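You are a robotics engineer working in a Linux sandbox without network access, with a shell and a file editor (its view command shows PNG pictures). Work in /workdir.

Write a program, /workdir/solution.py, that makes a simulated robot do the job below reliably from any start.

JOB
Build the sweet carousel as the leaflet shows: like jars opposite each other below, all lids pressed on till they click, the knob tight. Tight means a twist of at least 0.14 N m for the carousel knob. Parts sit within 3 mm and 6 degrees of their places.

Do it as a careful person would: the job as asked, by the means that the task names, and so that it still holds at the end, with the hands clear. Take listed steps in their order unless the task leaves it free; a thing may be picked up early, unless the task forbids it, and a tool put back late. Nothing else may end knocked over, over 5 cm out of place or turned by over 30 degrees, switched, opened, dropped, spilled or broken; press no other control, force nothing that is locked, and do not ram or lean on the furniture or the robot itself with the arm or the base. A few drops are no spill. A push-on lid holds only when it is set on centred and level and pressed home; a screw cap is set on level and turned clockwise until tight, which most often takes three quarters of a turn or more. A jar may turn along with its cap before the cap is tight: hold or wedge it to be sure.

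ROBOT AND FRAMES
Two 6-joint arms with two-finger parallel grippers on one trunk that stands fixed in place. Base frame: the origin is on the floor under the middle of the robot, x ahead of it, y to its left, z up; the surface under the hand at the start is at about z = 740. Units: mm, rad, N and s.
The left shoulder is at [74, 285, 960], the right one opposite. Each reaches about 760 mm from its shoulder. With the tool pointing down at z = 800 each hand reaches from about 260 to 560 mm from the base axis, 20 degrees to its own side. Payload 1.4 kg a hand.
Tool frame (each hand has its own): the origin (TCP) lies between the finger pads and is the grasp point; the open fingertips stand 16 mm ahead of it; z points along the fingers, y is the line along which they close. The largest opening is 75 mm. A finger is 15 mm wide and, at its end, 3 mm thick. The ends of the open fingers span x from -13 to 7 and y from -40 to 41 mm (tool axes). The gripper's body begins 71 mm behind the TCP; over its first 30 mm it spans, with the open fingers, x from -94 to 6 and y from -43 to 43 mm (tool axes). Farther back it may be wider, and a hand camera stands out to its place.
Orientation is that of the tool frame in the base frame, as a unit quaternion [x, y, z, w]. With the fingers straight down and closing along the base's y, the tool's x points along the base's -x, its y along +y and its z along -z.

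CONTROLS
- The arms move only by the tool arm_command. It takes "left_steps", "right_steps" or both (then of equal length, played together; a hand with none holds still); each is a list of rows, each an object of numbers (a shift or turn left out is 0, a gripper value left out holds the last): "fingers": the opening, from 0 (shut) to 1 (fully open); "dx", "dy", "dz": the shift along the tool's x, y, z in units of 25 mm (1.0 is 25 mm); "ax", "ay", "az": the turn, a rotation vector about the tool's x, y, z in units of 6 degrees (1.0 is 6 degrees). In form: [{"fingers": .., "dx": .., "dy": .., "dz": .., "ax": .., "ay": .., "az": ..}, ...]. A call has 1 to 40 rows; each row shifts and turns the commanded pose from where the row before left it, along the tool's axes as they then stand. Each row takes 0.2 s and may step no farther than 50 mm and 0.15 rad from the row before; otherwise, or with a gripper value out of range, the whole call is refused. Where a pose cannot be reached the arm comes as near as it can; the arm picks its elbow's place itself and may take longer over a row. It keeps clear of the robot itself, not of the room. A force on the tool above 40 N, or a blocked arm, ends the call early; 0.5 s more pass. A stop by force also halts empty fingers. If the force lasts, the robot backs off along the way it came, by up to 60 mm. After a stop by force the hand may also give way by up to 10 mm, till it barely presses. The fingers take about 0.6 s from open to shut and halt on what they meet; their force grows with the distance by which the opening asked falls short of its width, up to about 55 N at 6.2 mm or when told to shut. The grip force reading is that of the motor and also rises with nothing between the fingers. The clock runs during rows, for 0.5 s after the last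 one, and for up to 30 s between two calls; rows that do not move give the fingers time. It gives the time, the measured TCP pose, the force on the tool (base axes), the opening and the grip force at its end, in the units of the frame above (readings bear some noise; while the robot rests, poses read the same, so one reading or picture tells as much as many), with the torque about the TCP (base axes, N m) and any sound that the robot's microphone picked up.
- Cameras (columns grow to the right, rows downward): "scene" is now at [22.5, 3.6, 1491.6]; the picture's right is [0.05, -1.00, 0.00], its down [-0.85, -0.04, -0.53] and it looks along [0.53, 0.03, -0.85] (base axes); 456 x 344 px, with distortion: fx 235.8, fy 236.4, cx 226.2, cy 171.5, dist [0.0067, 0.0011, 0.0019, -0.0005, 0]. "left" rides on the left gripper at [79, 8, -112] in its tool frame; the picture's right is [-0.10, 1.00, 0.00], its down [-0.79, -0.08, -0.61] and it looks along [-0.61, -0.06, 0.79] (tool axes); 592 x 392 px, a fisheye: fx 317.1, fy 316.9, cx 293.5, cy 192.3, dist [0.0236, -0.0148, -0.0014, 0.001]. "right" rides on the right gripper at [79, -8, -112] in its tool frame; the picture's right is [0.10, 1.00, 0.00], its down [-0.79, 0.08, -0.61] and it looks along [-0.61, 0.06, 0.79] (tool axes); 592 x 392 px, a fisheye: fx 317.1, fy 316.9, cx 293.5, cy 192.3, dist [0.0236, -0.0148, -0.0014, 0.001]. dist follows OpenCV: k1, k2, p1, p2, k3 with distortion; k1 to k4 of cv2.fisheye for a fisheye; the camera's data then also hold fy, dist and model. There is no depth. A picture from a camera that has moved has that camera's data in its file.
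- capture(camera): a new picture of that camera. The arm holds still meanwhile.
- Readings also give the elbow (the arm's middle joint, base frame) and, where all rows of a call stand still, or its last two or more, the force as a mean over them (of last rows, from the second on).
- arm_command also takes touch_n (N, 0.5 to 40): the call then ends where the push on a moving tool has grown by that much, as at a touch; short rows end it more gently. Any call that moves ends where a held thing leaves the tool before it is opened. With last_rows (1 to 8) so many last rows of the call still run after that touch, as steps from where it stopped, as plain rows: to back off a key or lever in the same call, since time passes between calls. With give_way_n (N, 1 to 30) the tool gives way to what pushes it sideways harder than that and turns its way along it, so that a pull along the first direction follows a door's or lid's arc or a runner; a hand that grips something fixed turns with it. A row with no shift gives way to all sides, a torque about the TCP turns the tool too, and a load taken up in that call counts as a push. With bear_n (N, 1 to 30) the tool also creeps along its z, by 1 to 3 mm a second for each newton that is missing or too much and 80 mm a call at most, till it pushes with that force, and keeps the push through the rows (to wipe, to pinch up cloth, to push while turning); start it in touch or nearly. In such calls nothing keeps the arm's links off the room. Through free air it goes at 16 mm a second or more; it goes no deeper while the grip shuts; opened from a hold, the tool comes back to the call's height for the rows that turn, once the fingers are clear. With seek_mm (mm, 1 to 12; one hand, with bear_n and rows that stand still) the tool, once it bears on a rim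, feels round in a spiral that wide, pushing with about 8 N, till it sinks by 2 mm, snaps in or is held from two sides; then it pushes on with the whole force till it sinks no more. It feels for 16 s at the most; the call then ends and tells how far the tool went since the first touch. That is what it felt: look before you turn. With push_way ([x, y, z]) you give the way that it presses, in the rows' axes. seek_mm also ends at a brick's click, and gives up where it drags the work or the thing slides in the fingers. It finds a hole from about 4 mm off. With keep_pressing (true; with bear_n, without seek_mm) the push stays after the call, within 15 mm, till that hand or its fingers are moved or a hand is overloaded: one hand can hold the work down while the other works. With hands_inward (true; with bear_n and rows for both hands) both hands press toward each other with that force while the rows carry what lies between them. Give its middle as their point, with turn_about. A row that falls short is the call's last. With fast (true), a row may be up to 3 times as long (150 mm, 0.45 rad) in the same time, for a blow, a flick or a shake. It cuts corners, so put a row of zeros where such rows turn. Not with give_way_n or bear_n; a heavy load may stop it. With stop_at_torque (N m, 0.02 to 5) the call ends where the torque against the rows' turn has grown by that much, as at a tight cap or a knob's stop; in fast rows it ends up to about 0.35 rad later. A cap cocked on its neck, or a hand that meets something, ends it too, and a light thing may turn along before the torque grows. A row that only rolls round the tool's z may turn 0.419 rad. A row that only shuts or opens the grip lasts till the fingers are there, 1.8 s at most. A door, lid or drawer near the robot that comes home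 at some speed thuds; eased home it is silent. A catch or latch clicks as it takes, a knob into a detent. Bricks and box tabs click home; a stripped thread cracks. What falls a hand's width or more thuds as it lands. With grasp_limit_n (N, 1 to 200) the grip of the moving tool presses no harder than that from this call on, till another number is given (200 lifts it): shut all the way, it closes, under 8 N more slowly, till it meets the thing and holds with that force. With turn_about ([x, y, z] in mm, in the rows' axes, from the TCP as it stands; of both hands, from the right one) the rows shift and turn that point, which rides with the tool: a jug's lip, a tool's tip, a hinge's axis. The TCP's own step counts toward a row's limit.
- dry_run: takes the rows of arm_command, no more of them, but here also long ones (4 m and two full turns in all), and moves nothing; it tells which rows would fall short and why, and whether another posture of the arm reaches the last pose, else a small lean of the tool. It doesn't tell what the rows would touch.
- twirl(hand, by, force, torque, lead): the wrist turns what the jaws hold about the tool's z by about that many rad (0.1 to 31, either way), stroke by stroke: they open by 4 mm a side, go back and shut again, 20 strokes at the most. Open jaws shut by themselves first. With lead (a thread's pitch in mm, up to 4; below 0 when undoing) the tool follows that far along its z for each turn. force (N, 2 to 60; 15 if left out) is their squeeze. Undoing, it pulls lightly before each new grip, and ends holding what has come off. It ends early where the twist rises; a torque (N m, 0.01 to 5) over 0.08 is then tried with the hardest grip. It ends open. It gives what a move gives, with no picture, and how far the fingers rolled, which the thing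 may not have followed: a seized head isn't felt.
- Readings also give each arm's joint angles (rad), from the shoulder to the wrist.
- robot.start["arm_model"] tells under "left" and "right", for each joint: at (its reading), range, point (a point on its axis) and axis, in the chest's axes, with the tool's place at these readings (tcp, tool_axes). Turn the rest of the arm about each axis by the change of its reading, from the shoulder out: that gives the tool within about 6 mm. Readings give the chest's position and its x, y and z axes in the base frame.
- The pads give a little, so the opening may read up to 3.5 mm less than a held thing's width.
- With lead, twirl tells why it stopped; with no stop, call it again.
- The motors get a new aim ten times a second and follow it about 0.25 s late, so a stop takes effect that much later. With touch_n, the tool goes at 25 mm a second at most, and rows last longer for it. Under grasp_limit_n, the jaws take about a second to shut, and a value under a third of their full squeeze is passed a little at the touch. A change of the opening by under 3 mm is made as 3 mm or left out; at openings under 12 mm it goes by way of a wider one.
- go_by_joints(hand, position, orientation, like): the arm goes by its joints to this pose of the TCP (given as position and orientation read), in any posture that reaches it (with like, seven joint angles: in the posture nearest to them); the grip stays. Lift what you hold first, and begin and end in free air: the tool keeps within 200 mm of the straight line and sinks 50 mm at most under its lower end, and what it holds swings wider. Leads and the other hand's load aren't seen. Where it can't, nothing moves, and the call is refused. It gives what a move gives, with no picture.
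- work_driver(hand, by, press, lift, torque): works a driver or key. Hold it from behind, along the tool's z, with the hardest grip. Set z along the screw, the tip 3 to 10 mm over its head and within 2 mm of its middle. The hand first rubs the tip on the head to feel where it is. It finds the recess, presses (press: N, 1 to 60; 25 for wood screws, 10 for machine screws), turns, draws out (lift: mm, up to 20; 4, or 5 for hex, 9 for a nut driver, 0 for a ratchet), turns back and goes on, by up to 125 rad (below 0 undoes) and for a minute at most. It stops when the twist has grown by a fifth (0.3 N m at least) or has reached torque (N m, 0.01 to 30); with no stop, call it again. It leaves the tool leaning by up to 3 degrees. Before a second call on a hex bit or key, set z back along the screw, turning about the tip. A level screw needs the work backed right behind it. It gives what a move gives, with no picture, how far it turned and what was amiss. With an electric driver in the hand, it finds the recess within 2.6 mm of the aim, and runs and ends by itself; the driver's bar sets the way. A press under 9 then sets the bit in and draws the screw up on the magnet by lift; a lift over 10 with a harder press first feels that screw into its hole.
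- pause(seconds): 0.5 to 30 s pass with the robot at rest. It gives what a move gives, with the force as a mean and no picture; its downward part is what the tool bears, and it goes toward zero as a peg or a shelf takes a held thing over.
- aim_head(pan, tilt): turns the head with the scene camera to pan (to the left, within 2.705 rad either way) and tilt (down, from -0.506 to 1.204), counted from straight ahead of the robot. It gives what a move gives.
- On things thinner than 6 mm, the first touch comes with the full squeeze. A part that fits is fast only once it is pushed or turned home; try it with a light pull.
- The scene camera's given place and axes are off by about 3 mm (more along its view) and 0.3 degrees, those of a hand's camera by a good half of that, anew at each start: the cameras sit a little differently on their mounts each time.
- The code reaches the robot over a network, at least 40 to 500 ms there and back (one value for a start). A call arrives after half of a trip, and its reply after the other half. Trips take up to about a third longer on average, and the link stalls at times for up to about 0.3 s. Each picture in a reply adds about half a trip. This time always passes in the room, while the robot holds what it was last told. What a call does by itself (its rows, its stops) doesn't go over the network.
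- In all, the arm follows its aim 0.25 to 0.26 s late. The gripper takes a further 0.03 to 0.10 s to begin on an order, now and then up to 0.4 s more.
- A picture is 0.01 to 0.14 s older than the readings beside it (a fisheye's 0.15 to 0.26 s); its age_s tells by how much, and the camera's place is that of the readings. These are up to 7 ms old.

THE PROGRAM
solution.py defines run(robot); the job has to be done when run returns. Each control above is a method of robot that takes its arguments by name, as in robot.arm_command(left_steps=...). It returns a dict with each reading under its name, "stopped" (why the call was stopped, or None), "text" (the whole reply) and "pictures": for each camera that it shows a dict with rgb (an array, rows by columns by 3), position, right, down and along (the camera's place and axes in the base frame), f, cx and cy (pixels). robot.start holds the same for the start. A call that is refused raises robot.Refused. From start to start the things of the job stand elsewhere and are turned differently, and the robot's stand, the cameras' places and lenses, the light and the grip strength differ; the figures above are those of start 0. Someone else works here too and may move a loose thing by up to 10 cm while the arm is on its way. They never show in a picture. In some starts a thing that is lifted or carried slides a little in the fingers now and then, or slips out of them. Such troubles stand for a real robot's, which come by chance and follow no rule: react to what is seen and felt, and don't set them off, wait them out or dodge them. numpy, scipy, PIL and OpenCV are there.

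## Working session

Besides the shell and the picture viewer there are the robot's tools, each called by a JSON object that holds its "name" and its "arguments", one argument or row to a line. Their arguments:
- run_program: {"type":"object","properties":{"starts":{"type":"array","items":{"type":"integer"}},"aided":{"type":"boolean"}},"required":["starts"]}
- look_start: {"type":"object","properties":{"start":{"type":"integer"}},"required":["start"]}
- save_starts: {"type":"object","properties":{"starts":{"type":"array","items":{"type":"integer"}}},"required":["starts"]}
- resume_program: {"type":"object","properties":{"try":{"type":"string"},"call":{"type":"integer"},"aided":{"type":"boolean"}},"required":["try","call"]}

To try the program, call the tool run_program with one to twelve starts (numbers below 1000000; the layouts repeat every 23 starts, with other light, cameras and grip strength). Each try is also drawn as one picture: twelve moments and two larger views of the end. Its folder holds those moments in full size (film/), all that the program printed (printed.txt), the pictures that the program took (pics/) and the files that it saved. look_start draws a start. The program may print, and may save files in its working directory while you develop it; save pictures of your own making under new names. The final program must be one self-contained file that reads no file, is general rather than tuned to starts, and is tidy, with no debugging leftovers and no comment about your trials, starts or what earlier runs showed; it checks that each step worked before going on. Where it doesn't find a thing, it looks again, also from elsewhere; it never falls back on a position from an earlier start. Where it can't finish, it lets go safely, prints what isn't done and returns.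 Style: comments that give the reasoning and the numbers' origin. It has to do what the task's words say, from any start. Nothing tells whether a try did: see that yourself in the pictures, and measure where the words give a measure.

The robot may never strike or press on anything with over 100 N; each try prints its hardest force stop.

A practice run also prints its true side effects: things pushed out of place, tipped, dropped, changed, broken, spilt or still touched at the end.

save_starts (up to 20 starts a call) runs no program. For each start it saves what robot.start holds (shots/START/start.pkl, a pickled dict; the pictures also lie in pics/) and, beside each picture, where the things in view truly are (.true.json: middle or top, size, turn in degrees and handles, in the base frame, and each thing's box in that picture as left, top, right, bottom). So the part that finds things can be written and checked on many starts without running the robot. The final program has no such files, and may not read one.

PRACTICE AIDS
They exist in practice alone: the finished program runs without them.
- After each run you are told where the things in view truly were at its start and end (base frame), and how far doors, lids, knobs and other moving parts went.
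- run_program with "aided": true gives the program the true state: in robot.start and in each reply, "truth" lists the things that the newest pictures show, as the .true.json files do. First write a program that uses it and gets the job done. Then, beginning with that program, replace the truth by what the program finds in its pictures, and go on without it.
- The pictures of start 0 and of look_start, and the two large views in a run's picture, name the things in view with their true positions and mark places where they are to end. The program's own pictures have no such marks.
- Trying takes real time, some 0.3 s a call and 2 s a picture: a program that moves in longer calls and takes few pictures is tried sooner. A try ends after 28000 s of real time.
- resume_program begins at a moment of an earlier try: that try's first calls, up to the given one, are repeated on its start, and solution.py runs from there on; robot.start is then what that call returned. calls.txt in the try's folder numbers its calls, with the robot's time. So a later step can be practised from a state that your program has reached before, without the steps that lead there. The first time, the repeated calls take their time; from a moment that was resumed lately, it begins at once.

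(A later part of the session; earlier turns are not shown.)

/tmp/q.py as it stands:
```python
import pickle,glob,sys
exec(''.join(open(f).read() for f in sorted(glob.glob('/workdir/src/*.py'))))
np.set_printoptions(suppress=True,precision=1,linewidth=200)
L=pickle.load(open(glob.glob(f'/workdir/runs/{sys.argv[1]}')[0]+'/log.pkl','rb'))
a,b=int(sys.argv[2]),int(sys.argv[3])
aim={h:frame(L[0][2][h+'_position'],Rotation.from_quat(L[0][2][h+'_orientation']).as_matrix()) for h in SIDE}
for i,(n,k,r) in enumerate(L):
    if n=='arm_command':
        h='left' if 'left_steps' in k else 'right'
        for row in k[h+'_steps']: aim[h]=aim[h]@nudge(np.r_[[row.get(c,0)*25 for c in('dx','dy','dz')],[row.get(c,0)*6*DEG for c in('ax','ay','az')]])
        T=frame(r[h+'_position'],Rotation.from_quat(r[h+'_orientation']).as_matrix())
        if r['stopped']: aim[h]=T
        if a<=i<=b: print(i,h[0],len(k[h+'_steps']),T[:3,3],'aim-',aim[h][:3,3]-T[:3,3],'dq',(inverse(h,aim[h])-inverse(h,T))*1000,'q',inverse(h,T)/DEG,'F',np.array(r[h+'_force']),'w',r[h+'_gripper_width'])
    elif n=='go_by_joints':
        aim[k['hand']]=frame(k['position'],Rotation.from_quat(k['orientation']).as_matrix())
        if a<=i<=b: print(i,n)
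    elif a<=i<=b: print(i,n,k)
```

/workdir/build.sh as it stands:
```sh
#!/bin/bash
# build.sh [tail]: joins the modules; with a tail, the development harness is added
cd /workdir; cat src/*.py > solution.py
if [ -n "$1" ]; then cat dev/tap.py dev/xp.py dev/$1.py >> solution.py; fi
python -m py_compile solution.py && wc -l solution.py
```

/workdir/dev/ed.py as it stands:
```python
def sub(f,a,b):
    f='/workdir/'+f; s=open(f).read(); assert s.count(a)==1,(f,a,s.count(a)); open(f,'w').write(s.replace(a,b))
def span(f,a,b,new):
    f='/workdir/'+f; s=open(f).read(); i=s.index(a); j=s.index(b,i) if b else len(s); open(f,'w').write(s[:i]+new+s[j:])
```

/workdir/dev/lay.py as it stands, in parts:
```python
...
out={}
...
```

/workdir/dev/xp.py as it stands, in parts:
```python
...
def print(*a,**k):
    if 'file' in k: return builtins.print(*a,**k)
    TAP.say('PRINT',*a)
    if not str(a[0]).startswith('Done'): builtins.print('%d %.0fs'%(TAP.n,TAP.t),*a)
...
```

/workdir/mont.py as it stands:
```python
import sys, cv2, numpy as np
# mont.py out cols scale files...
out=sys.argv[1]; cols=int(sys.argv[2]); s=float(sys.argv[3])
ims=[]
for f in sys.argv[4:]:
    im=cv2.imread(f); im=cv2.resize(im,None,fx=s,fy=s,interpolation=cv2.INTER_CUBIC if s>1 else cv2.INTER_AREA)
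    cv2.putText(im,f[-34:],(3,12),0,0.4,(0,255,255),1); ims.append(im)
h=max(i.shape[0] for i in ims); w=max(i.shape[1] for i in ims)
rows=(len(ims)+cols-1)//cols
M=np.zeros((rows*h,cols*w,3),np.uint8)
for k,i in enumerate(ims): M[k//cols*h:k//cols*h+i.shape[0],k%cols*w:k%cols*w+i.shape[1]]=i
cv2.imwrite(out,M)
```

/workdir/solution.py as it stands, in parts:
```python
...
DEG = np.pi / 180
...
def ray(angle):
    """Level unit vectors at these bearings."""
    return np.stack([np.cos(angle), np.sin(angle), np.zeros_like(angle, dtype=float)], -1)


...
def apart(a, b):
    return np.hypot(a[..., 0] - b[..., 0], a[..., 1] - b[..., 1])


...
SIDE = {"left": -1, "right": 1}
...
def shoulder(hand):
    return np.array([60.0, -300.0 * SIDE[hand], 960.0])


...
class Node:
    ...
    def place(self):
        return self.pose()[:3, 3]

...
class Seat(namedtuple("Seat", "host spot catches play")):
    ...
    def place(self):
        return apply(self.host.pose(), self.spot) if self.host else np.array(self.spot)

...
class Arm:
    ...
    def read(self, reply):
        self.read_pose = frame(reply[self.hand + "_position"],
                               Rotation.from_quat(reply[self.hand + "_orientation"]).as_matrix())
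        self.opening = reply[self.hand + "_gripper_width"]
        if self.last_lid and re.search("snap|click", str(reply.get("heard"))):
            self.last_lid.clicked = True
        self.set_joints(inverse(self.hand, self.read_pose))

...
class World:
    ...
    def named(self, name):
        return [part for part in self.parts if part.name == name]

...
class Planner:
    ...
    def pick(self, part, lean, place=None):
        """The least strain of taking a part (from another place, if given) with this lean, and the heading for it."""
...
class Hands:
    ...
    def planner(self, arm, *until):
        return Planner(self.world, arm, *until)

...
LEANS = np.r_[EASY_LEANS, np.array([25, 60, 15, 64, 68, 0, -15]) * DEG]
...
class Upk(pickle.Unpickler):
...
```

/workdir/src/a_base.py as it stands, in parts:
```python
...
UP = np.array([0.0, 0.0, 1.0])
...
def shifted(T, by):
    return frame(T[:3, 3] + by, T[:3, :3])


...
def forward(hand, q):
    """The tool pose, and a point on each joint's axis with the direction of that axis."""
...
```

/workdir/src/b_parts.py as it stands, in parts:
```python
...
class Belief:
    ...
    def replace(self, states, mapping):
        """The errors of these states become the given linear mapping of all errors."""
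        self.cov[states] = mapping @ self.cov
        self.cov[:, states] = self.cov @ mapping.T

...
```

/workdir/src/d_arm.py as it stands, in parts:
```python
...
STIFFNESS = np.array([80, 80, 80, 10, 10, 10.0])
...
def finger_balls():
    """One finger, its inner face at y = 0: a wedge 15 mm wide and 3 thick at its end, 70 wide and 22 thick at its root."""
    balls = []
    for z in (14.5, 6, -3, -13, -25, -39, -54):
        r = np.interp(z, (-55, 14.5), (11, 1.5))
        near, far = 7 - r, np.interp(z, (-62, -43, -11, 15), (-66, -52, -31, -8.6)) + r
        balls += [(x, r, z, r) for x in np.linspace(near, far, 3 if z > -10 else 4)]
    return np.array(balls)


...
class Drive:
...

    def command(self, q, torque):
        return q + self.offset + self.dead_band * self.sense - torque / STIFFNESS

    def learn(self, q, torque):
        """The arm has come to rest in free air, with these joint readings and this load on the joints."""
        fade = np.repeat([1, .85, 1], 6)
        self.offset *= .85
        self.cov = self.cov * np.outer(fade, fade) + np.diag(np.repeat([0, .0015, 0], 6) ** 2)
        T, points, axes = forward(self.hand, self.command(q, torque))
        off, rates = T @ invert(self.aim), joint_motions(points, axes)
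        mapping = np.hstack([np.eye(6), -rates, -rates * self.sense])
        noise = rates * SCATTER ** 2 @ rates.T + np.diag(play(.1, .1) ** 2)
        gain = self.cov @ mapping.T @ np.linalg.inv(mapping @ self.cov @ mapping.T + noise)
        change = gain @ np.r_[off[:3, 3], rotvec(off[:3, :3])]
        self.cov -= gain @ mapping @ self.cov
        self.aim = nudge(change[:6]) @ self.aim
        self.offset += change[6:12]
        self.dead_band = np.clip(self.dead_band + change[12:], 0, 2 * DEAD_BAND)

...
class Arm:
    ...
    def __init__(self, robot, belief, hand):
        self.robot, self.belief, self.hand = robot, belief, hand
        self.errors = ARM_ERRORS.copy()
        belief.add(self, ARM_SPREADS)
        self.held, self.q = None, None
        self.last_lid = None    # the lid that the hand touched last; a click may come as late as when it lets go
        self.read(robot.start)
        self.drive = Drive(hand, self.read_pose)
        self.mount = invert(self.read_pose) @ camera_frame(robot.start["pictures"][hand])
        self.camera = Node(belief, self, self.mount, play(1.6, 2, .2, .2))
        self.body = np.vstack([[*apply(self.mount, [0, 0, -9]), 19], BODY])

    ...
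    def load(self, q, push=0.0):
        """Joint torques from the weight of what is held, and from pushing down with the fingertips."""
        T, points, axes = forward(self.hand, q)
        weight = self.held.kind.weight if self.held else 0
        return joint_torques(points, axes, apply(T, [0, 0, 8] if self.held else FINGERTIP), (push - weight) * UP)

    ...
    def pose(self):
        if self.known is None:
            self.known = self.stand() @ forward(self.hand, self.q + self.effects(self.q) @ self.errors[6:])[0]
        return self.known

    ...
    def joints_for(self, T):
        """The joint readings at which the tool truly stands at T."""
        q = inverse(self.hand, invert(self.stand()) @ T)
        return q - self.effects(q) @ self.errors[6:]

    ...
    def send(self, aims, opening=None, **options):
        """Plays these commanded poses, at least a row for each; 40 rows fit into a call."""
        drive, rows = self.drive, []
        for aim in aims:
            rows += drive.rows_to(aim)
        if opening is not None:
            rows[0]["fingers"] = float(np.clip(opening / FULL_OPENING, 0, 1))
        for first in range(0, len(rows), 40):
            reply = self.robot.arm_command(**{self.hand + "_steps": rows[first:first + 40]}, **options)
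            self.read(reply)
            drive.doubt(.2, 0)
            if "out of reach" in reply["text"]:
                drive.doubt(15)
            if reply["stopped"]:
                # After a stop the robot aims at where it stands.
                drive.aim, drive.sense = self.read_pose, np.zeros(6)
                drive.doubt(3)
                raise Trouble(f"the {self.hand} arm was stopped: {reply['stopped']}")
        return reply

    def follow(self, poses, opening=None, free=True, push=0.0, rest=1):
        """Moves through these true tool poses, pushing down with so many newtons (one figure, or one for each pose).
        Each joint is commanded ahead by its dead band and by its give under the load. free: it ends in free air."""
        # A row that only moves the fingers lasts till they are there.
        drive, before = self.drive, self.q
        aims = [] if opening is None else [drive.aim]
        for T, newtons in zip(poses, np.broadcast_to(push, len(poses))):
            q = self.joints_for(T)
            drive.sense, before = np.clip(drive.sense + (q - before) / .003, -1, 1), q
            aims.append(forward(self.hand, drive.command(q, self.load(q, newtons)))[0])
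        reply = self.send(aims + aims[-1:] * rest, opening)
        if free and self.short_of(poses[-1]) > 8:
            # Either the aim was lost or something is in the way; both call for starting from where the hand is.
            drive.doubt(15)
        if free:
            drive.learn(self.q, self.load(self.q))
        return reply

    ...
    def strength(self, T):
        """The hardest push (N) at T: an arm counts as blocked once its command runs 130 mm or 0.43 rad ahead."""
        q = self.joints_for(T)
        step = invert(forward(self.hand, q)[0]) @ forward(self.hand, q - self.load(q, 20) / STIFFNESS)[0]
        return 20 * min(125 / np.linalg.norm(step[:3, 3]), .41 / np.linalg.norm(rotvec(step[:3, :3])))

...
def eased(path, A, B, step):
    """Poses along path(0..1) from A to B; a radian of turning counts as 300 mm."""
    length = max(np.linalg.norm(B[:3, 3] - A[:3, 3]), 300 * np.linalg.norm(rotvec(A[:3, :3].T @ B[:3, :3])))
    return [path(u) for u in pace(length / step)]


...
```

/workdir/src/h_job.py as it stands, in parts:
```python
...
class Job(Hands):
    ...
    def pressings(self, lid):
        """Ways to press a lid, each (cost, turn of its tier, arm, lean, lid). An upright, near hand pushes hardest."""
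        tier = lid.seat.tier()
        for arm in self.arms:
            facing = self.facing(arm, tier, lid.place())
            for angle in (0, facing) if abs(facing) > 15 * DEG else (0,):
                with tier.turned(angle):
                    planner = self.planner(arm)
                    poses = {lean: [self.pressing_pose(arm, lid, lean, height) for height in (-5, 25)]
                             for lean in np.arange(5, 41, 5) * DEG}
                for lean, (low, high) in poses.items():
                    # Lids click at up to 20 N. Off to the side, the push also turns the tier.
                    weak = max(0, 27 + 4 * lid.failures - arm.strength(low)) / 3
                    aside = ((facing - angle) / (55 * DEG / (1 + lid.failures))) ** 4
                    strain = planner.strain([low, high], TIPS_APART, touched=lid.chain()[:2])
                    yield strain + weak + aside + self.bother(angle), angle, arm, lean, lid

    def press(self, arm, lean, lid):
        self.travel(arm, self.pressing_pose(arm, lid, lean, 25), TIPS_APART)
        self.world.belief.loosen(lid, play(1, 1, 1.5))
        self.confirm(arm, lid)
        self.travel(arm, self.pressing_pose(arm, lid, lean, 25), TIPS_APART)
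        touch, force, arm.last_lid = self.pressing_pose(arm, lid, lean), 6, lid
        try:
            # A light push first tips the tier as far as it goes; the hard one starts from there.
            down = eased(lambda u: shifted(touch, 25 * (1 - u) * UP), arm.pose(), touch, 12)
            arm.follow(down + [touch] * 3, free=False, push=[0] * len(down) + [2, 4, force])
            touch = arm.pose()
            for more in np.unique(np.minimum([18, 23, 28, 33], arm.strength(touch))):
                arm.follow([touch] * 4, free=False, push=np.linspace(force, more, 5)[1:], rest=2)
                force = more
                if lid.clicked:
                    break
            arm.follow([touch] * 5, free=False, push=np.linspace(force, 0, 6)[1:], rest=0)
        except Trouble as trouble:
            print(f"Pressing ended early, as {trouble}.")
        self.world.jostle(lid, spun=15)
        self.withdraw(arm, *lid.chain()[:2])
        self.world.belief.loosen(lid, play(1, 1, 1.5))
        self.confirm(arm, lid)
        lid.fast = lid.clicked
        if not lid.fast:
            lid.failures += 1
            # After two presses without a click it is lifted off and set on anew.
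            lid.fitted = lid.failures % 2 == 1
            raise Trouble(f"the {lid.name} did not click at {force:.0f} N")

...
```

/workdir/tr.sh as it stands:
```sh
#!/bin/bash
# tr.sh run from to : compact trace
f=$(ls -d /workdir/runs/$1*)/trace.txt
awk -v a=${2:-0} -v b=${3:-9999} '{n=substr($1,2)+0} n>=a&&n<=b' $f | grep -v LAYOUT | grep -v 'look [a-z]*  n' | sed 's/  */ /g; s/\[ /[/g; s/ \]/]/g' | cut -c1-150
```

View /workdir/v/a.png

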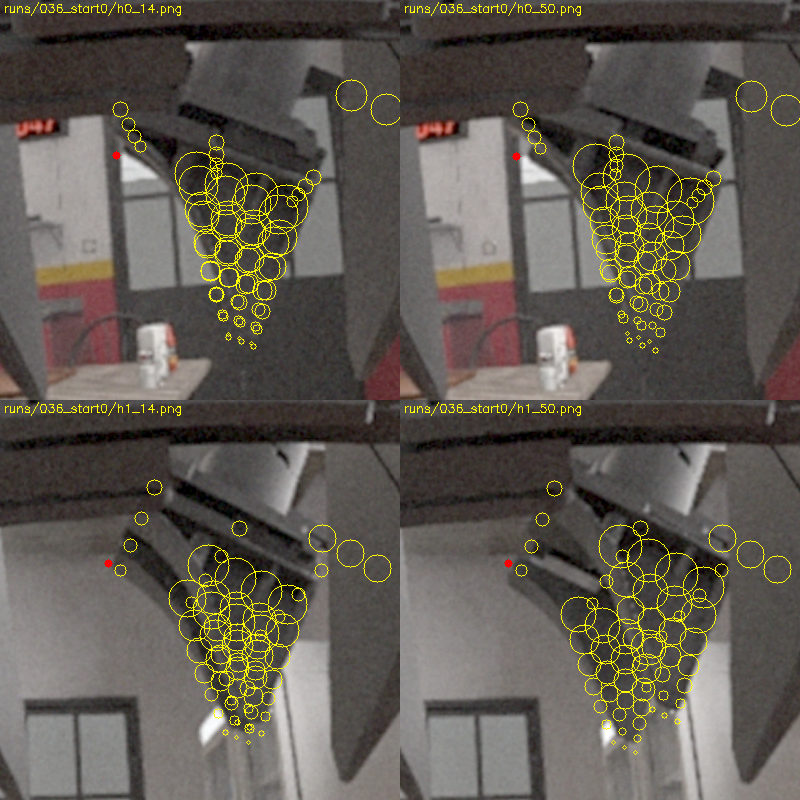

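```bash
cd /workdir && cat > /tmp/e.py <<'E'
from ed import *
sub('src/d_arm.py','''3 thick at its end, 70 wide and 22 thick at its root."""
    balls = []
''','''3 thick at its end, 70 wide and 22 thick near its
    root, where it flares out to the body's width."""
    balls = [(-70, 12, -57, 9), (-87, 13, -61, 8)]
''')
sub('src/d_arm.py','''        drive, before = self.drive, self.q
        aims = [] if opening is None else [drive.aim]
        for T, newtons in zip(poses, np.broadcast_to(push, len(poses))):
            q = self.joints_for(T)
            drive.sense, before = np.clip(drive.sense + (q - before) / .003, -1, 1), q
            aims.append(forward(self.hand, drive.command(q, self.load(q, newtons)))[0])
''','''        drive, before = self.drive, self.q - self.load(self.q, self.push) / STIFFNESS
        aims = [] if opening is None else [drive.aim]
        for T, self.push in zip(poses, np.broadcast_to(push, len(poses))):
            q = self.joints_for(T)
            q -= self.load(q, self.push) / STIFFNESS
            drive.sense, before = np.clip(drive.sense + (q - before) / .003, -1, 1), q
            aims.append(forward(self.hand, drive.command(q))[0])
''')
sub('src/d_arm.py','''    def command(self, q, torque):
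        return q + self.offset + self.dead_band * self.sense - torque / STIFFNESS

    def learn(self, q, torque):
        """The arm has come to rest in free air, with these joint readings and this load on the joints."""
''','''    def command(self, q):
        return q + self.offset + self.dead_band * self.sense

    def learn(self, q):
        """The arm has come to rest in free air. q: the joint readings, less the joints' give under the load."""
''')
sub('src/d_arm.py','self.command(q, torque))','self.command(q))')
sub('src/d_arm.py','drive.learn(self.q, self.load(self.q))','drive.learn(self.q - self.load(self.q) / STIFFNESS)')
sub('src/d_arm.py','''        self.held, self.q = None, None
''','''        self.held, self.q, self.push = None, None, 0.0
''')
sub('src/d_arm.py','''drive.aim, drive.sense = self.read_pose, np.zeros(6)''','''drive.aim, drive.sense, self.push = self.read_pose, np.zeros(6), 0.0''')
span('src/h_job.py','''            # A light push first tips''','''            arm.follow([touch] * 5''','''            # A light push first tips the tier as far as it goes. Each harder one starts from where the arm's links
            # have given way to.
            down = eased(lambda u: shifted(touch, 25 * (1 - u) * UP), arm.pose(), touch, 12)
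            arm.follow(down + [touch] * 3, free=False, push=[0] * len(down) + [2, 4, force])
            touch = arm.pose()
            for more in np.unique(np.minimum([17, 21, 25, 29], arm.strength(touch))):
                arm.follow([shifted(touch, (arm.pose() - touch)[2, 3] * UP)] * 4, free=False,
                           push=np.linspace(force, more, 5)[1:], rest=2)
                force = more
                if lid.clicked:
                    break
''')
E
cat dev/ed.py; PYTHONPATH=dev python /tmp/e.py; sed -n '/def press(/,/did not click/p' src/h_job.py; cat dev/mock.py
```

```text
def sub(f,a,b):
    f='/workdir/'+f; s=open(f).read(); assert s.count(a)==1,(f,a,s.count(a)); open(f,'w').write(s.replace(a,b))
def span(f,a,b,new):
    f='/workdir/'+f; s=open(f).read(); i=s.index(a); j=s.index(b,i) if b else len(s); open(f,'w').write(s[:i]+new+s[j:])
    def press(self, arm, lean, lid):
        self.travel(arm, self.pressing_pose(arm, lid, lean, 25), TIPS_APART)
        self.world.belief.loosen(lid, play(1, 1, 1.5))
        self.confirm(arm, lid)
        self.travel(arm, self.pressing_pose(arm, lid, lean, 25), TIPS_APART)
        touch, force, arm.last_lid = self.pressing_pose(arm, lid, lean), 6, lid
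        try:
            # A light push first tips the tier as far as it goes. Each harder one starts from where the arm's links
            # have given way to.
            down = eased(lambda u: shifted(touch, 25 * (1 - u) * UP), arm.pose(), touch, 12)
            arm.follow(down + [touch] * 3, free=False, push=[0] * len(down) + [2, 4, force])
            touch = arm.pose()
            for more in np.unique(np.minimum([17, 21, 25, 29], arm.strength(touch))):
                arm.follow([shifted(touch, (arm.pose() - touch)[2, 3] * UP)] * 4, free=False,
                           push=np.linspace(force, more, 5)[1:], rest=2)
                force = more
                if lid.clicked:
                    break
            arm.follow([touch] * 5, free=False, push=np.linspace(force, 0, 6)[1:], rest=0)
        except Trouble as trouble:
            print(f"Pressing ended early, as {trouble}.")
        self.world.jostle(lid, spun=15)
        self.withdraw(arm, *lid.chain()[:2])
        self.world.belief.loosen(lid, play(1, 1, 1.5))
        self.confirm(arm, lid)
        lid.fast = lid.clicked
        if not lid.fast:
            lid.failures += 1
            # After two presses without a click it is lifted off and set on anew.
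            lid.fitted = lid.failures % 2 == 1
            raise Trouble(f"the {lid.name} did not click at {force:.0f} N")
import pickle,sys,time,glob,re
src=''.join(open(f).read() for f in sorted(glob.glob('/workdir/src/*.py'))); exec(compile(src,'sol','exec'))
LAY=pickle.load(open('/workdir/dev/layouts.pkl','rb'))
class R:
    class Refused(Exception): pass
    def __init__(s,k): s.start=pickle.load(open(f'/workdir/shots/{k}/start.pkl','rb'))
def look(s,c):
    S['looks']+=1
    for p in s.parts:
        p.sighting=Sighting(0,0,0,1,100,0); p.credit=3
        if getattr(p,'rest',0): p.spin_by(p.rest,0); p.rest=0
    s.belief.cov*=0
World.look=look
def follow(a,poses,opening=None,free=True,push=0,rest=1):
    fr=sys._getframe(1); c=fr.f_code.co_name
    if c=='move': c=fr.f_back.f_code.co_name
    if opening is not None: a.opening=opening
    S['t']+=.2*(len(poses)+rest)+.7
    if c in('travel','park','unfold'):
        pl=Planner(J.world,a); m=min(pl.room(T,a.opening,cargo=a.held and (a.held,a.held.local)) for T in poses[1:-2] or poses)
        if m<3: S['log'].append('gap%.0f'%m)
    j=min(a.room_in_joints(T) for T in poses)
    if j<-.02: S['log'].append('J%s%.2f'%(c,j))
    a.set_joints(a.joints_for(poses[-1]))
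    if c=='press' and np.max(push)>19: a.last_lid.clicked=True
    if c=='screw' and not free: S['strokes']+=1
    return {'text':'',a.hand+'_moment':[0,0,.3*(J.world.named('knob')[0].local[2,3]<209)]}
Arm.follow=follow
def grip(a,opening,**k):
    S['t']+=1.3
    if opening==0:
        p=a.held or min(J.world.parts,key=lambda p:np.linalg.norm(apply(p.pose(),[0,0,p.kind.grip[1] if p.kind.grip else 999])-apply(a.pose(),FINGERTIP))); opening=2*p.kind.grip[0]
    a.opening=opening
Arm.grip=grip
def wrapm(name,f2):
    f=getattr(Job,name)
    def g(s,*a): S['log'].append(f2(*a)); return f(s,*a)
    setattr(Job,name,g)
wrapm('bring',lambda arm,p,lean,seat:'%s%s%.0f'%(''.join(w[0] for w in p.name.split()),arm.hand[0].upper(),lean/DEG)+'>'*(seat.host is None))
wrapm('press',lambda arm,lean,lid:'P%s%.0f/%.0fN'%(arm.hand[0].upper(),lean/DEG,arm.strength(J.pressing_pose(arm,lid,lean))))
_sb=Part.spin_by
def sb(p,a,d):
    if sys._getframe(1).f_code.co_name=='turn_tier': S['log'].append('T%.0f'%(wrap(a)/DEG))
    _sb(p,a,d)
Part.spin_by=sb
_set=Planner.setting
def setting(s,part,hold,seat):
    r=_set(s,part,hold,seat)
    if sys._getframe(1).f_code.co_name=='plan' and (r[2] or r[0]>1.5): S['log'].append('(%.1f,%d)'%(r[0],r[2])) if not S['log'][-1].startswith('(') else 0
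    return r
Planner.setting=setting
_pick=Planner.pick
def pick(s,*a):
    r=_pick(s,*a)
    if sys._getframe(1).f_code.co_name=='take' and r[0]>1.5: S['log'].append('[%.1f]'%r[0])
    return r
Planner.pick=pick
for k in map(int,sys.argv[1:]):
    S=dict(t=0,looks=0,log=[],strokes=0); J=Job(R(k)); t0=time.time(); rng=np.random.default_rng(k)
    for a in J.arms: a.errors[:]=0; a.known=None
    for n in KINDS:
        L=[c for m,c in LAY[k] if m==n][:KINDS[n].count]
        while len(L)<KINDS[n].count:
            c=np.array({'knob':(722,-13)}.get(n,(0,0))) if k==14 else rng.uniform((300,-300),(550,100))
            if k==14 or min(apart(c,d) for _,d in LAY[k])>75: L.append(c); LAY[k].append((n,c))
        for c in L: J.world.add(n).local=frame([*c,TABLE],turn(2,rng.uniform(0,6)))
    try:
        J.survey()
        for i in range(9): J.persist(J.steps()[:i+1])
    except Trouble as t:
        S['log'].append('FAIL '+str(t))
        for p in J.world.parts:
            if p.name in str(t) and not p.fitted:
                a=J.nearest_arms(p.place())[0]; pl=J.planner(a); own=bearing(p.place()-shoulder(a.hand)); o=min((q for q in J.world.parts if q is not p),key=lambda q:apart(q.place(),p.place()))
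                print('  ',p.name,p.place()[:2],a.hand,'%.0f'%apart(p.place(),shoulder(a.hand)),'near',o.name,o.place()[:2].round(),' '.join('%d:%.2f/%.0f'%(round(l/DEG),min(a.room_in_joints(shifted(T,h*UP)) for h in(0,hover_height(p.kind))),pl.room(T,open_width(p.kind),touched=(p,'table'))) for l in LEANS for T in [grasp_pose(p.place(),p.kind,own,l)]))
    J.finish()
    print(k,'t%.0f l%d s%d cpu%.0f'%(S['t'],S['looks'],S['strokes'],time.time()-t0),' '.join(S['log']),flush=True)
```

```bash
cd /workdir && sed -i 's/# Lids click at up to 20 N. Off/# Lids click at up to 18 N. Off/; s/weak = max(0, 27 + 4 \* lid.failures/weak = max(0, 23 + 3 * lid.failures/' src/h_job.py && ./tr.sh 030_start5 0 999 | grep -v "inspect\|lower\| in \|fitted" | head -70; grep LAYOUT runs/030_start5/trace.txt; python - <<'E'
import pickle
L=pickle.load(open('/workdir/runs/030_start5/log.pkl','rb'))
last=None
for i,(n,k,r) in enumerate(L):
    t=[tuple(x['centre']) for x in r.get('truth') or [] if 'lemon' in x['name'] and x['centre'][0]>700]
    if t and t!=last: print(i,n,t); last=t
E
```

```text
[3 10s] look scene lt0:0.8/0*999 st0:0.7/0*999 ff0:1.0/0*999 bl0:1.0/0*999 bl1:1.0/0*999 bl2:1.0/0*999 wl0:1.0/0*999 wl1:1.0/0*999 wl2:1.0/0*999 wl3:0
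[5 20s] look left mj0:1.0/0*999 mj1:1.0/0*999 kk0:1.0/0*999 n 15
[7 24s] lose gj1[651 -133 740]
[7 24s] look left gj1:0.0/0! mj2:1.0/0*999 ss0:0.9/0*999 n 14
[15 46s] CHECKPOINT 0
[15 46s] hand_on lj0[762 119 740] left 64 left 38
[15 46s] bring left lj0[762 119 740] 64 seat[604 356 740]
[15 46s] reach left lj0[762 119 740] 64 -36
[18 61s] look left ff0:0.0/0 n 5
[20 64s] look left lj0:0.0/11 n 1
[20 64s] lose lj0[761 120 740]
[20 64s] bring left ww0[542 269 740] 50 seat[577 132 775]
[20 64s] reach left ww0[542 269 740] 50 48
[25 84s] look left ff0:0.0/0 n 3
[30 96s] look left ww0:0.8/0 n 5
[31 96s] look scene mj0:0.5/0 n 17
[33 99s] look left ww0:0.9/0 n 6
[34 99s] look scene mj2:0.6/0 n 16
[41 112s] wiggle [-0.6 -1. -6.6]
[47 122s] PRINT Done the washer
[47 122s] CHECKPOINT 1
[47 122s] bring left lt0[501 550 740] 50 seat[577 131 783]
[47 122s] reach left lt0[501 550 740] 50 30
[56 147s] look left lt0:0.8/0 n 2
[57 147s] look scene lt0:0.9/0 mj0:0.5/0 mj2:0.5/0 n 18
[59 149s] look left lt0:0.9/0 n 5
[60 149s] look scene lt0:0.8/0 mj2:0.6/0 n 18
[69 165s] wiggle [-0.1 -0.5 -7.1]
[73 172s] PRINT Done the large tier
[73 172s] CHECKPOINT 2
[74 172s] look scene mj0:0.5/0 mj2:0.5/0 n 16
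[76 179s] look scene ff0:0.0/0 mj2:0.5/0 n 16
[78 187s] look left lt0:1.0/8 n 10
[89 222s] look right lt0:0.0/0 bl0:1.0/12 n 9
[93 231s] look right lj1:0.9/11 n 6
[97 240s] look right wl1:1.0/8 n 8
[100 250s] look scene mj2:0.6/0 n 17
[103 254s] look scene mj0:0.5/0 mj1:0.5/0 mj2:0.5/0 n 17
[104 256s] PRINT Trying again, as can't find the lemon jar.
[105 256s] look scene ff0:0.0/0 mj0:0.6/0 mj2:0.5/0 n 16
[106 256s] look scene ff0:0.6/0 mj0:0.6/0 n 17
[125 312s] look right ss0:0.5/0 n 16
[133 331s] look scene ff0:0.5/0 mj1:0.5/0 mj2:0.5/0 n 17
[134 333s] PRINT Trying again, as can't find the lemon jar.
[135 333s] look scene ff0:0.0/0 mj0:0.5/0 mj2:0.6/0 n 16
[136 333s] look scene ff0:0.6/0 mj0:0.5/0 n 17
[149 375s] look right lt0:1.0/8 n 10
[160 404s] look scene mj2:0.5/0 n 17
[163 407s] look scene ff0:0.6/0 mj0:0.6/0 mj1:0.5/0 n 17
[164 409s] PRINT Trying again, as can't find the lemon jar.
[165 409s] look scene ff0:0.5/0 mj0:0.6/0 mj2:0.5/0 n 17
[166 409s] look scene ff0:0.5/0 mj0:0.5/0 mj2:0.6/0 n 17
[190 480s] look scene mj2:0.6/0 n 17
[193 484s] look scene mj1:0.5/0 mj2:0.5/0 n 17
[194 486s] PRINT GIVING UP can't find the lemon jar
[194 486s] PRINT end
[15 46s] LAYOUT [('large tier', [501.0, 550.0]), ('small tier', [416.0, 326.0]), ('foot', [578.0, 132.0]), ('blue lid', [383.0, 203.0]), ('blue lid', [410.0, -51.0]), ('blue lid', [485.0, 2.0]), ('white lid', [328.0, 26.0]), ('white lid', [404.0, 36.0]), ('white lid', [331.0, -60.0]), ('white lid', [428.0, -132.0]), ('grape jar', [647.0, -284.0]), ('grape jar', [650.0, -133.0]), ('lemon jar', [762.0, 119.0]), ('lemon jar', [507.0, -308.0]), ('washer', [542.0, 269.0]), ('mint jar', [525.0, -197.0]), ('mint jar', [406.0, -258.0]), ('knob', [404.0, 128.0]), ('mint jar', [567.0, -1.0]), ('sleeve', [609.0, -70.0])]
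0 start [(760.0, 120.0, 774.0)]
19 arm_command [(818.0, 114.0, 774.0)]
```

```bash
cd /workdir && python /tmp/q.py 030_start5 15 21 | cut -c1-210; ls runs/030_start5/o0{18,20}.jpg; python mont.py v/a.png 2 0.7 runs/030_start5/o018.jpg runs/030_start5/o020.jpg; python - <<'E'
import pickle
L=pickle.load(open('/workdir/runs/030_start5/log.pkl','rb'))
for i in range(14,22):
    n,k,r=L[i]; print(i,n,r['time'],[tuple(x['centre']) for x in r.get('truth') or [] if 'lemon' in x['name']])
E
```

```text
15 capture {'camera': 'right'}
16 r 28 [ 146.9 -530.7 1009.4] aim- [-1.6  2.4  0.5] dq [-1.8 -8.8  7.2  3.3  1.7  1.9] q [-68.4   1.   96.3  79.1  90.9  -2.1] F [ 1.  -0.9 -0.3] w 74.9
17 l 34 [627.6 212.1 881. ] aim- [ 1.3 -3.9 -2.2] dq [ 7.1 10.7 -9.6 -0.6  1.7  4.3] q [  0.1  39.6 100.5 -24.4  55.7 -13.1] F [-3.2  0.8  0.9] w 74.9
18 capture {'camera': 'left'}
19 l 10 [743.2 128.5 847.3] aim- [ 3.1 -4.7  2.1] dq [  6.7  23.4 -55.1  29.6   5.1   6.2] q [ 8.5 71.5 46.6 -3.3 63.4 -9. ] F [-8.1  1.5 -0.2] w 74.9
20 capture {'camera': 'left'}
21 l 40 [436.7 196.5 909.6] aim- [ 1.8 -0.9 -0.4] dq [  2.   13.1 -19.6  20.2   5.7   5.4] q [ 25.3   0.9 136.3  -6.5 122.2  36.8] F [-3.   3.7  0.3] w 53.8
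runs/030_start5/o018.jpg
runs/030_start5/o020.jpg
14 arm_command 45.8 [(760.0, 120.0, 774.0), (508.0, -308.0, 774.0)]Traceback (most recent call last):
  File "<stdin>", line 4, in <module>
KeyError: 'time'
```

View /workdir/v/a.png

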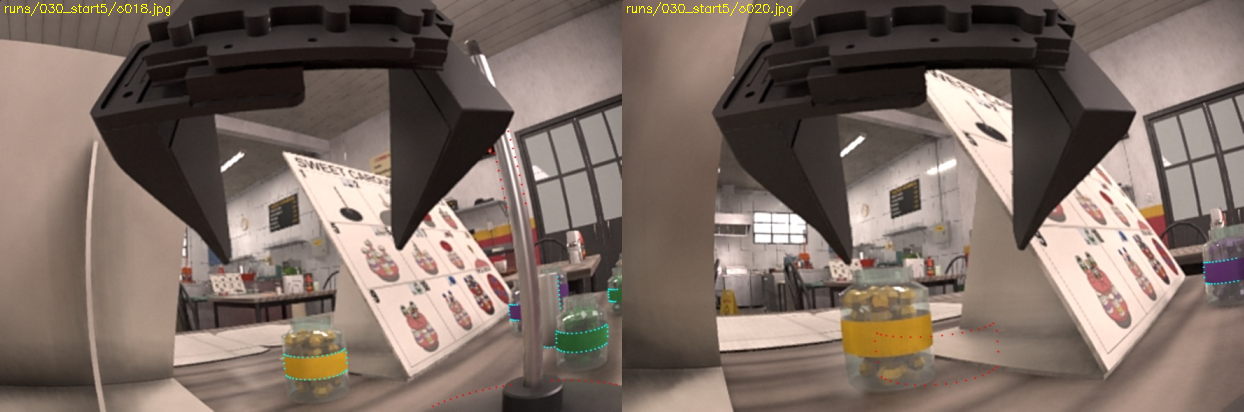

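```bash
cd /workdir && cat > dev/moved.py <<'E'
import pickle,glob,sys,numpy as np
for run in sorted(sum((glob.glob(f'/workdir/runs/{p}*') for p in sys.argv[1:]),[])):
    try: L=pickle.load(open(run+'/log.pkl','rb'))
    except Exception: continue
    pos={}; out=[]; lastclose=-9
    for i,(n,k,r) in enumerate(L):
        for x in r.get('truth') or []:
            key=x.get('id',x['name']); c=np.array(x['centre'])
            pos.setdefault(x['name'],[])
            P=pos[x['name']]
            if i<15 and not any(np.linalg.norm(c-p)<3 for p in P): P.append(c); continue
            if any(np.linalg.norm(c-p)<6 for p in P): continue
            now=[np.array(y['centre']) for y in r['truth'] if y['name']==x['name']]
            old=[p for p in P if abs(p[2]-c[2])<2 and np.linalg.norm(p-c)<110 and not any(np.linalg.norm(p-q)<6 for q in now) and (p[2]<780 or 'foot' in x['name'])]
            if old and c[2]<851: out.append('%d %s %s>%s'%(i,x['name'].replace('carousel ','').replace(' drop',''),old[0][:2].astype(int).tolist(),c[:2].astype(int).tolist()))
            P.append(c)
    print(run[14:],out[:4])
E
python dev/moved.py 028 030
```

```text
028_start1 []
028_start2 []
028_start3 ['252 lemon jar [598, -240]>[619, -154]', '254 lemon jar [598, -240]>[638, -151]', '257 mint jar [410, -219]>[392, -228]']
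028_start4 ['109 small tier [336, 226]>[332, 288]']
028_start6 []
028_start7 []
030_start0 ['506 small jar lid [319, -162]>[375, -236]']
030_start10 []
030_start11 ['325 small tier [190, 510]>[126, 498]', '349 small tier [190, 510]>[147, 583]']
030_start12 ['44 nylon washer [553, -79]>[488, -65]']
030_start13 []
030_start14 []
030_start15 []
030_start2 ['43 large tier [390, 435]>[375, 432]', '80 lemon jar [333, -33]>[308, -23]']
030_start3 []
030_start5 ['19 lemon jar [760, 120]>[818, 114]']
030_start8 []
030_start9 []
```

```bash
cd /workdir && grep LAYOUT runs/030_start14/trace.txt; ./tr.sh 030_start14 0 999 | grep  "PRINT\|hand_on\|lose\|kk0\|ss0" | head -40 | cut -c1-120; python - <<'E'
import pickle
LAY=pickle.load(open('/workdir/dev/layouts.pkl','rb'))
print([(n,c) for n,c in LAY[14] if n in('knob','sleeve','foot')])
E
```

```text
[49 136s] LAYOUT [('large tier', [514.0, 405.0]), ('small tier', [404.0, 172.0]), ('foot', [494.0, -13.0]), ('blue lid', [376.0, -83.0]), ('blue lid', [297.0, -290.0]), ('blue lid', [366.0, -277.0]), ('white lid', [355.0, -2.0]), ('white lid', [383.0, -189.0]), ('white lid', [302.0, -177.0]), ('white lid', [505.0, -461.0]), ('grape jar', [617.0, -220.0]), ('grape jar', [552.0, -337.0]), ('lemon jar', [617.0, -118.0]), ('lemon jar', [609.0, -426.0]), ('washer', [438.0, -306.0]), ('sleeve', [60.0, -487.0]), ('mint jar', [497.0, -172.0]), ('mint jar', [379.0, -470.0]), ('knob', [726.0, -12.0]), ('mint jar', [512.0, -254.0])]
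[7 24s] look left kk0:0.7/0*999 n 12
[13 41s] look scene ss0:0.0/2*55 n 10
[17 52s] lose ss0[100 -571 740]
[17 52s] look right ss0:0.0/6! n 0
[38 111s] lose wl3[600 -366 740]
[49 136s] PRINT Starting although it can't find the sleeve.
[61 165s] lose ss0[60 -487 740]
[61 165s] look scene ss0:0.6/0*246 n 12
[76 194s] look right kk0:0.6/0 n 5
[78 198s] PRINT Done the washer
[81 216s] look left kk0:0.0/0 n 2
[102 251s] PRINT Done the large tier
[112 287s] look right lj1:1.0/1 kk0:0.6/0 n 6
[114 289s] look right lj1:1.0/0 kk0:0.5/0 n 8
[198 452s] PRINT Done the large jars
[297 677s] look right ss0:0.0/2 n 13
[318 710s] PRINT Done the white lids
[318 710s] bring left ss0[212 -293 740] 53 seat[495 -14 813]
[318 710s] reach left ss0[212 -293 740] 53 -117
[322 730s] look left ss0:0.0/1 n 3
[322 730s] lose ss0[212 -293 740]
[323 730s] bring right ss0[61 -528 740] 50 seat[495 -14 813]
[323 730s] reach right ss0[61 -528 740] 50 -155
[327 750s] lose ss0[61 -528 740]
[327 750s] look right ss0:0.0/1! n 0
[327 750s] lose ss0[61 -528 740]
[332 763s] look right gj0:0.0/0 kk0:0.0/0 n 5
[336 775s] look left ss0:0.9/0*814 n 17
[336 775s] bring left ss0[616 69 740] 50 seat[495 -13 813]
[336 775s] reach left ss0[616 69 740] 50 -45
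[345 796s] look left ss0:0.9/0 n 2
[346 796s] look scene ss0:0.8/0 n 18
[348 798s] look left ss0:0.9/0 n 2
[362 822s] fitted ss0 [0.1 -0.1 0.5] tilt 0.7 share 0.98 err[1.3 0.9 1.] t0
[362 822s] PRINT Done the sleeve
[386 861s] PRINT Done the small tier
[389 876s] PRINT Trying again, as no arm can bring the knob to its place.
[391 879s] look right st0:0.5/3 kk0:0.6/0 n 11
[391 879s] PRINT Trying again, as no arm can bring the knob to its place.
[393 881s] PRINT Trying again, as no arm can bring the knob to its place.
[('foot', array([493., -15.])), ('sleeve', array([614.,  67.]))]
```

```bash
cd /workdir && ./build.sh t8 >/dev/null && cat > /tmp/k.py <<'E'
src=open('/workdir/solution.py').read()
exec(src)
class D: pass
TAP=D()
for ck in (0,2,4,6):
    n,job=Upk(open(f'/workdir/runs/030_start14/ck_{ck}.pkl','rb')).load()
    k=job.world.named('knob')[0]; builtins.print(ck,k.place(),k.moves,k.lost)
    for arm in job.arms:
        builtins.print(' ',arm.hand,'%.0f'%apart(k.place(),shoulder(arm.hand)),'now',np.array([job.planner(arm).pick(k,l)[0] for l in LEANS[3:11]]),'later',np.array([job.planner(arm,'knob').pick(k,l)[0] for l in LEANS[3:11]]), 'err',arm.errors[:3],arm.errors[6:12]/DEG)
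builtins.print(LEANS[3:11]/DEG)
LAY=pickle.load(open('/workdir/dev/layouts.pkl','rb'))
for s in range(23):
    st=pickle.load(open(f'/workdir/shots/{s}/start.pkl','rb')); pan=st['head pan, tilt'][0]
    P=np.array([c for n,c in LAY[s]]); a=P@ray(pan)[:2]; b=P@ray(pan+np.pi/2)[:2]
    far=np.min([apart(P,shoulder(h)) for h in SIDE],0)
    builtins.print(s,'%d'%(pan/DEG),'along %d..%d side %d..%d far %d %s'%(a.min(),a.max(),b.min(),b.max(),far.max(),LAY[s][far.argmax()][0]),end=' | ')
E
python /tmp/k.py
```

```text
0 [725.8 -12.2 740. ] 0 False
  left 735 now [inf inf inf inf inf inf inf inf] later [inf inf inf inf inf inf inf inf] err [-6.2  0.1 -0.8] [-0.5 -0.2 -0.4 -1.3  0.1  0. ]
  right 725 now [inf inf inf inf inf inf inf inf] later [inf inf inf inf inf inf inf inf] err [-0.6  0.6 -2.5] [ 0.1  0.1 -0.7 -0.2 -0.2 -1.4]
2 [726.3 -13.5 740. ] 0 False
  left 736 now [inf inf inf inf inf inf inf inf] later [inf inf inf inf inf inf inf inf] err [-5.7 -0.2 -0.8] [-0.4 -0.  -0.2 -1.4  0.   0.1]
  right 725 now [inf inf inf inf inf inf inf inf] later [inf inf inf inf inf inf inf inf] err [-1.2  0.2 -1. ] [ 0.1  0.1 -0.5 -0.4 -0.2 -1.3]
4 [726.3 -13.6 740. ] 0 False
  left 736 now [inf inf inf inf inf inf inf inf] later [inf inf inf inf inf inf inf inf] err [-5.6 -0.  -0. ] [-0.3  0.  -0.1 -1.4  0.1  0.1]
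  right 725 now [inf inf inf inf inf inf inf inf] later [inf inf inf inf inf inf inf inf] err [-0.9  0.2 -0.1] [ 0.1  0.  -0.3 -0.5 -0.2 -1.2]
6 [726.5 -13.5 740. ] 0 False
  left 737 now [inf inf inf inf inf inf inf inf] later [inf inf inf inf inf inf inf inf] err [-5.5  0.  -0.1] [-0.2 -0.  -0.  -1.4  0.2  0.1]
  right 725 now [inf inf inf inf inf inf inf inf] later [inf inf inf inf inf inf inf inf] err [-0.9  0.2 -0.1] [ 0.1  0.  -0.3 -0.5 -0.2 -1.2]
[50. 53. 56. 25. 60. 15. 64. 68.]
0 2 along 246..601 side -528..375 far 574 grape jar | 1 2 along 213..498 side -509..398 far 491 foot | 2 5 along 204..656 side -408..394 far 665 white lid | 3 2 along -62..678 side -379..487 far 656 sleeve | 4 6 along 221..646 side -476..403 far 648 white lid | 5 8 along 319..769 side -375..472 far 722 lemon jar | 6 8 along 359..673 side -483..417 far 604 grape jar | 7 1 along 233..563 side -382..486 far 559 white lid | 8 7 along 226..685 side -436..375 far 647 lemon jar | 9 6 along 278..605 side -390..511 far 611 lemon jar | 10 4 along 223..674 side -467..365 far 657 mint jar | 11 35 along 191..771 side -310..551 far 681 mint jar | 12 3 along 265..696 side -367..459 far 640 sleeve | 13 10 along 283..767 side -400..474 far 697 white lid | 14 -3 along 310..677 side -503..432 far 634 lemon jar | 15 7 along 309..642 side -387..468 far 643 white lid | 16 12 along 283..717 side -378..413 far 648 mint jar | 17 7 along 254..689 side -414..464 far 665 white lid | 18 -6 along 369..689 side -431..402 far 609 white lid | 19 8 along 271..664 side -376..496 far 651 lemon jar | 20 -4 along 264..736 side -344..473 far 712 blue lid | 21 -2 along 241..638 side -378..379 far 628 white lid | 22 11 along -25..561 side -421..524 far 559 lemon jar | 
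```

```bash
cd /workdir && cat runs/019_start20/printed.txt runs/020_start20/printed.txt | cut -c1-200 | head -30; sed -i "s/(722,-13)/(726,-15)/" dev/mock.py; export OMP_NUM_THREADS=1; (python dev/mock.py 20 13 > /tmp/m1.txt 2>&1 &  python dev/mock.py 14 5 > /tmp/m2.txt 2>&1; wait); cat /tmp/m1.txt /tmp/m2.txt; python - <<'E'
import pickle
LAY=pickle.load(open('/workdir/dev/layouts.pkl','rb'))
for s in (3,22,20): print(s,len(LAY[s]),[(n,c.astype(int).tolist()) for n,c in LAY[s] if c[0]<150 or c[0]>690])
print([len(LAY[s]) for s in range(23)])
E
```

```text
Traceback (most recent call last):
  File "solution.py", line 1935, in run
    try: main(TAP)
         ~~~~^^^^^
  File "solution.py", line 1993, in main
    J=TAP.job=Job(robot); J.survey(); checkpoint(J,'0'); w=J.world
                          ~~~~~~~~^^
  File "solution.py", line 1313, in survey
    self.peek(arm, np.mean(places[:8] or [world.middle], 0), 330, 60 * DEG, .3)
    ~~~~~~~~~^^^^^^^^^^^^^^^^^^^^^^^^^^^^^^^^^^^^^^^^^^^^^^^^^^^^^^^^^^^^^^^^^^
  File "solution.py", line 1266, in peek
    self.world.look(arm.hand)
    ~~~~~~~~~~~~~~~^^^^^^^^^^
  File "solution.py", line 1925, in look
    TAP.say('  look',camera,' '.join('%s:%.1f/%d'%(short(p),p.sighting.share,p.sighting.surprise)+('*%d'%jump(p) if jump(p)>5 else '')+'!'*p.lost for p in s.parts if p.sighting and (p.sighting.share<.
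                            ~~~~~~~~^^^^^^^^^^^^^^^^^^^^^^^^^^^^^^^^^^^^^^^^^^^^^^^^^^^^^^^^^^^^^^^^^^^^^^^^^^^^^^^^^^^^^^^^^^^^^^^^^^^^^^^^^^^^^^^^^^^^^^^^^^^^^^^^^^^^^^^^^^^^^^^^^^^^^^^^^^^^^^^^^^^^
  File "solution.py", line 1925, in <genexpr>
    TAP.say('  look',camera,' '.join('%s:%.1f/%d'%(short(p),p.sighting.share,p.sighting.surprise)+('*%d'%jump(p) if jump(p)>5 else '')+'!'*p.lost for p in s.parts if p.sighting and (p.sighting.share<.
                                                                                                                                       ~~~^~~~~~~
TypeError: can't multiply sequence by non-int of type 'numpy.bool'
13 41s 20 [ 3.5 -4.1] [0.4 0.3 1.6 0.3 0.6 1.4 0.9 1.6 0.5 1.5 0.2 1.2 0.2 1.5 0.8 1.2] [('blue lid', array([746., 111.])), ('blue lid', array([397.,  -5.])), ('blue lid', array([ 374., -241.])), ('kn
13 41s (np.float64(17.497907219483963), 'left', (np.float64(497.38017711324744), np.float64(-277.4198707705325), np.float64(740.0)), np.float64(-0.9225293915971746))
Trying again, as the blue lid did not click at 19 N.
Trying again, as no arm can bring the blue lid to its place.
Trying again, as no arm can bring the blue lid to its place.
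Trying again, as no arm can bring the blue lid to its place.
   blue lid [747.36024599 112.1838121 ] left 713 near grape jar [573. 134.] 32:-0.21/-20 38:-0.21/-27 44:-0.21/-35 50:-0.21/-37 53:-0.21/-39 56:0.08/-36 25:-0.21/-15 60:0.29/-35 15:-0.21/-12 64:0.42/-40 68:0.51/-51 0:-0.21/-17 -15:-0.21/-27
20 t1037 l122 s22 cpu66 wR50 (3.3,80) ltL56 gjR44 ljR44 ljL50 T-136 gjR38 wlR38 PR25/22N wlL38 PL30/23N wlR44 T180 PL30/23N wlR38 PR25/22N sL50 stL38 kL38 mjR38 mjL38 T-104 mjR38 blR38 PR35/19N blL44 PL25/26N FAIL no arm can bring the blue lid to its place
13 t1186 l135 s22 cpu77 wL50 (3.3,80) ltL56 [1.5] ljR38 gjL44 T-94 gjR38 T-90 ljR44 wlL38 PL35/21N wlR38 T-90 PL35/21N wlR38 T-90 PL35/21N wlR38 T-61 PL30/24N sL50 stL38 kL38 mjL38 mjL44 T-102 mjR44 blL38 PL30/23N blL38 T-120 PL30/23N blR44 Jtravel-0.04 T-61 PL30/24N
Trying again, as no arm can bring the knob to its place.
Trying again, as no arm can bring the knob to its place.
Trying again, as no arm can bring the knob to its place.
   knob [726. -15.] right 724 near grape jar [546.  20.] 32:-0.21/26 38:-0.21/13 44:-0.21/3 50:-0.21/0 53:-0.21/2 56:-0.21/-4 25:-0.21/35 60:0.08/-8 15:-0.21/40 64:0.28/-22 68:0.40/-35 0:-0.21/16 -15:-0.21/-4
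14 t511 l81 s0 cpu55 wR50 (3.2,80) ltL56 ljR38 gjR44 T110 gjR38 ljR44 wlR38 PR30/23N wlL38 PL35/20N wlR44 T-180 PL35/20N wlR32 PR30/23N sL53 stL38 FAIL no arm can bring the knob to its place
5 t1207 l138 s22 cpu62 ljL68> [2.4] (2.3,0) wL50 [1.6] (3.2,80) ltL50 (2.6,60) ljR38 T-90 gjR38 T-148 ljL38 gjR44 wlL38 PL30/22N wlR44 wlL44 T-122 PL30/22N wlR38 PL25/24N T-118 PL30/22N sL53 stL38 kL38 mjR50 mjL44 T-148 mjR44 blL38 blL38 T-142 blL38 PL25/25N T68 PL25/26N T82 PL30/22N
3 21 [('sleeve', [-61, -34])]
22 22 [('sleeve', [-19, -28])]
20 21 [('blue lid', [747, 112])]
[20, 20, 23, 21, 23, 22, 20, 25, 21, 20, 21, 22, 22, 21, 21, 21, 21, 21, 19, 21, 21, 20, 22]
```

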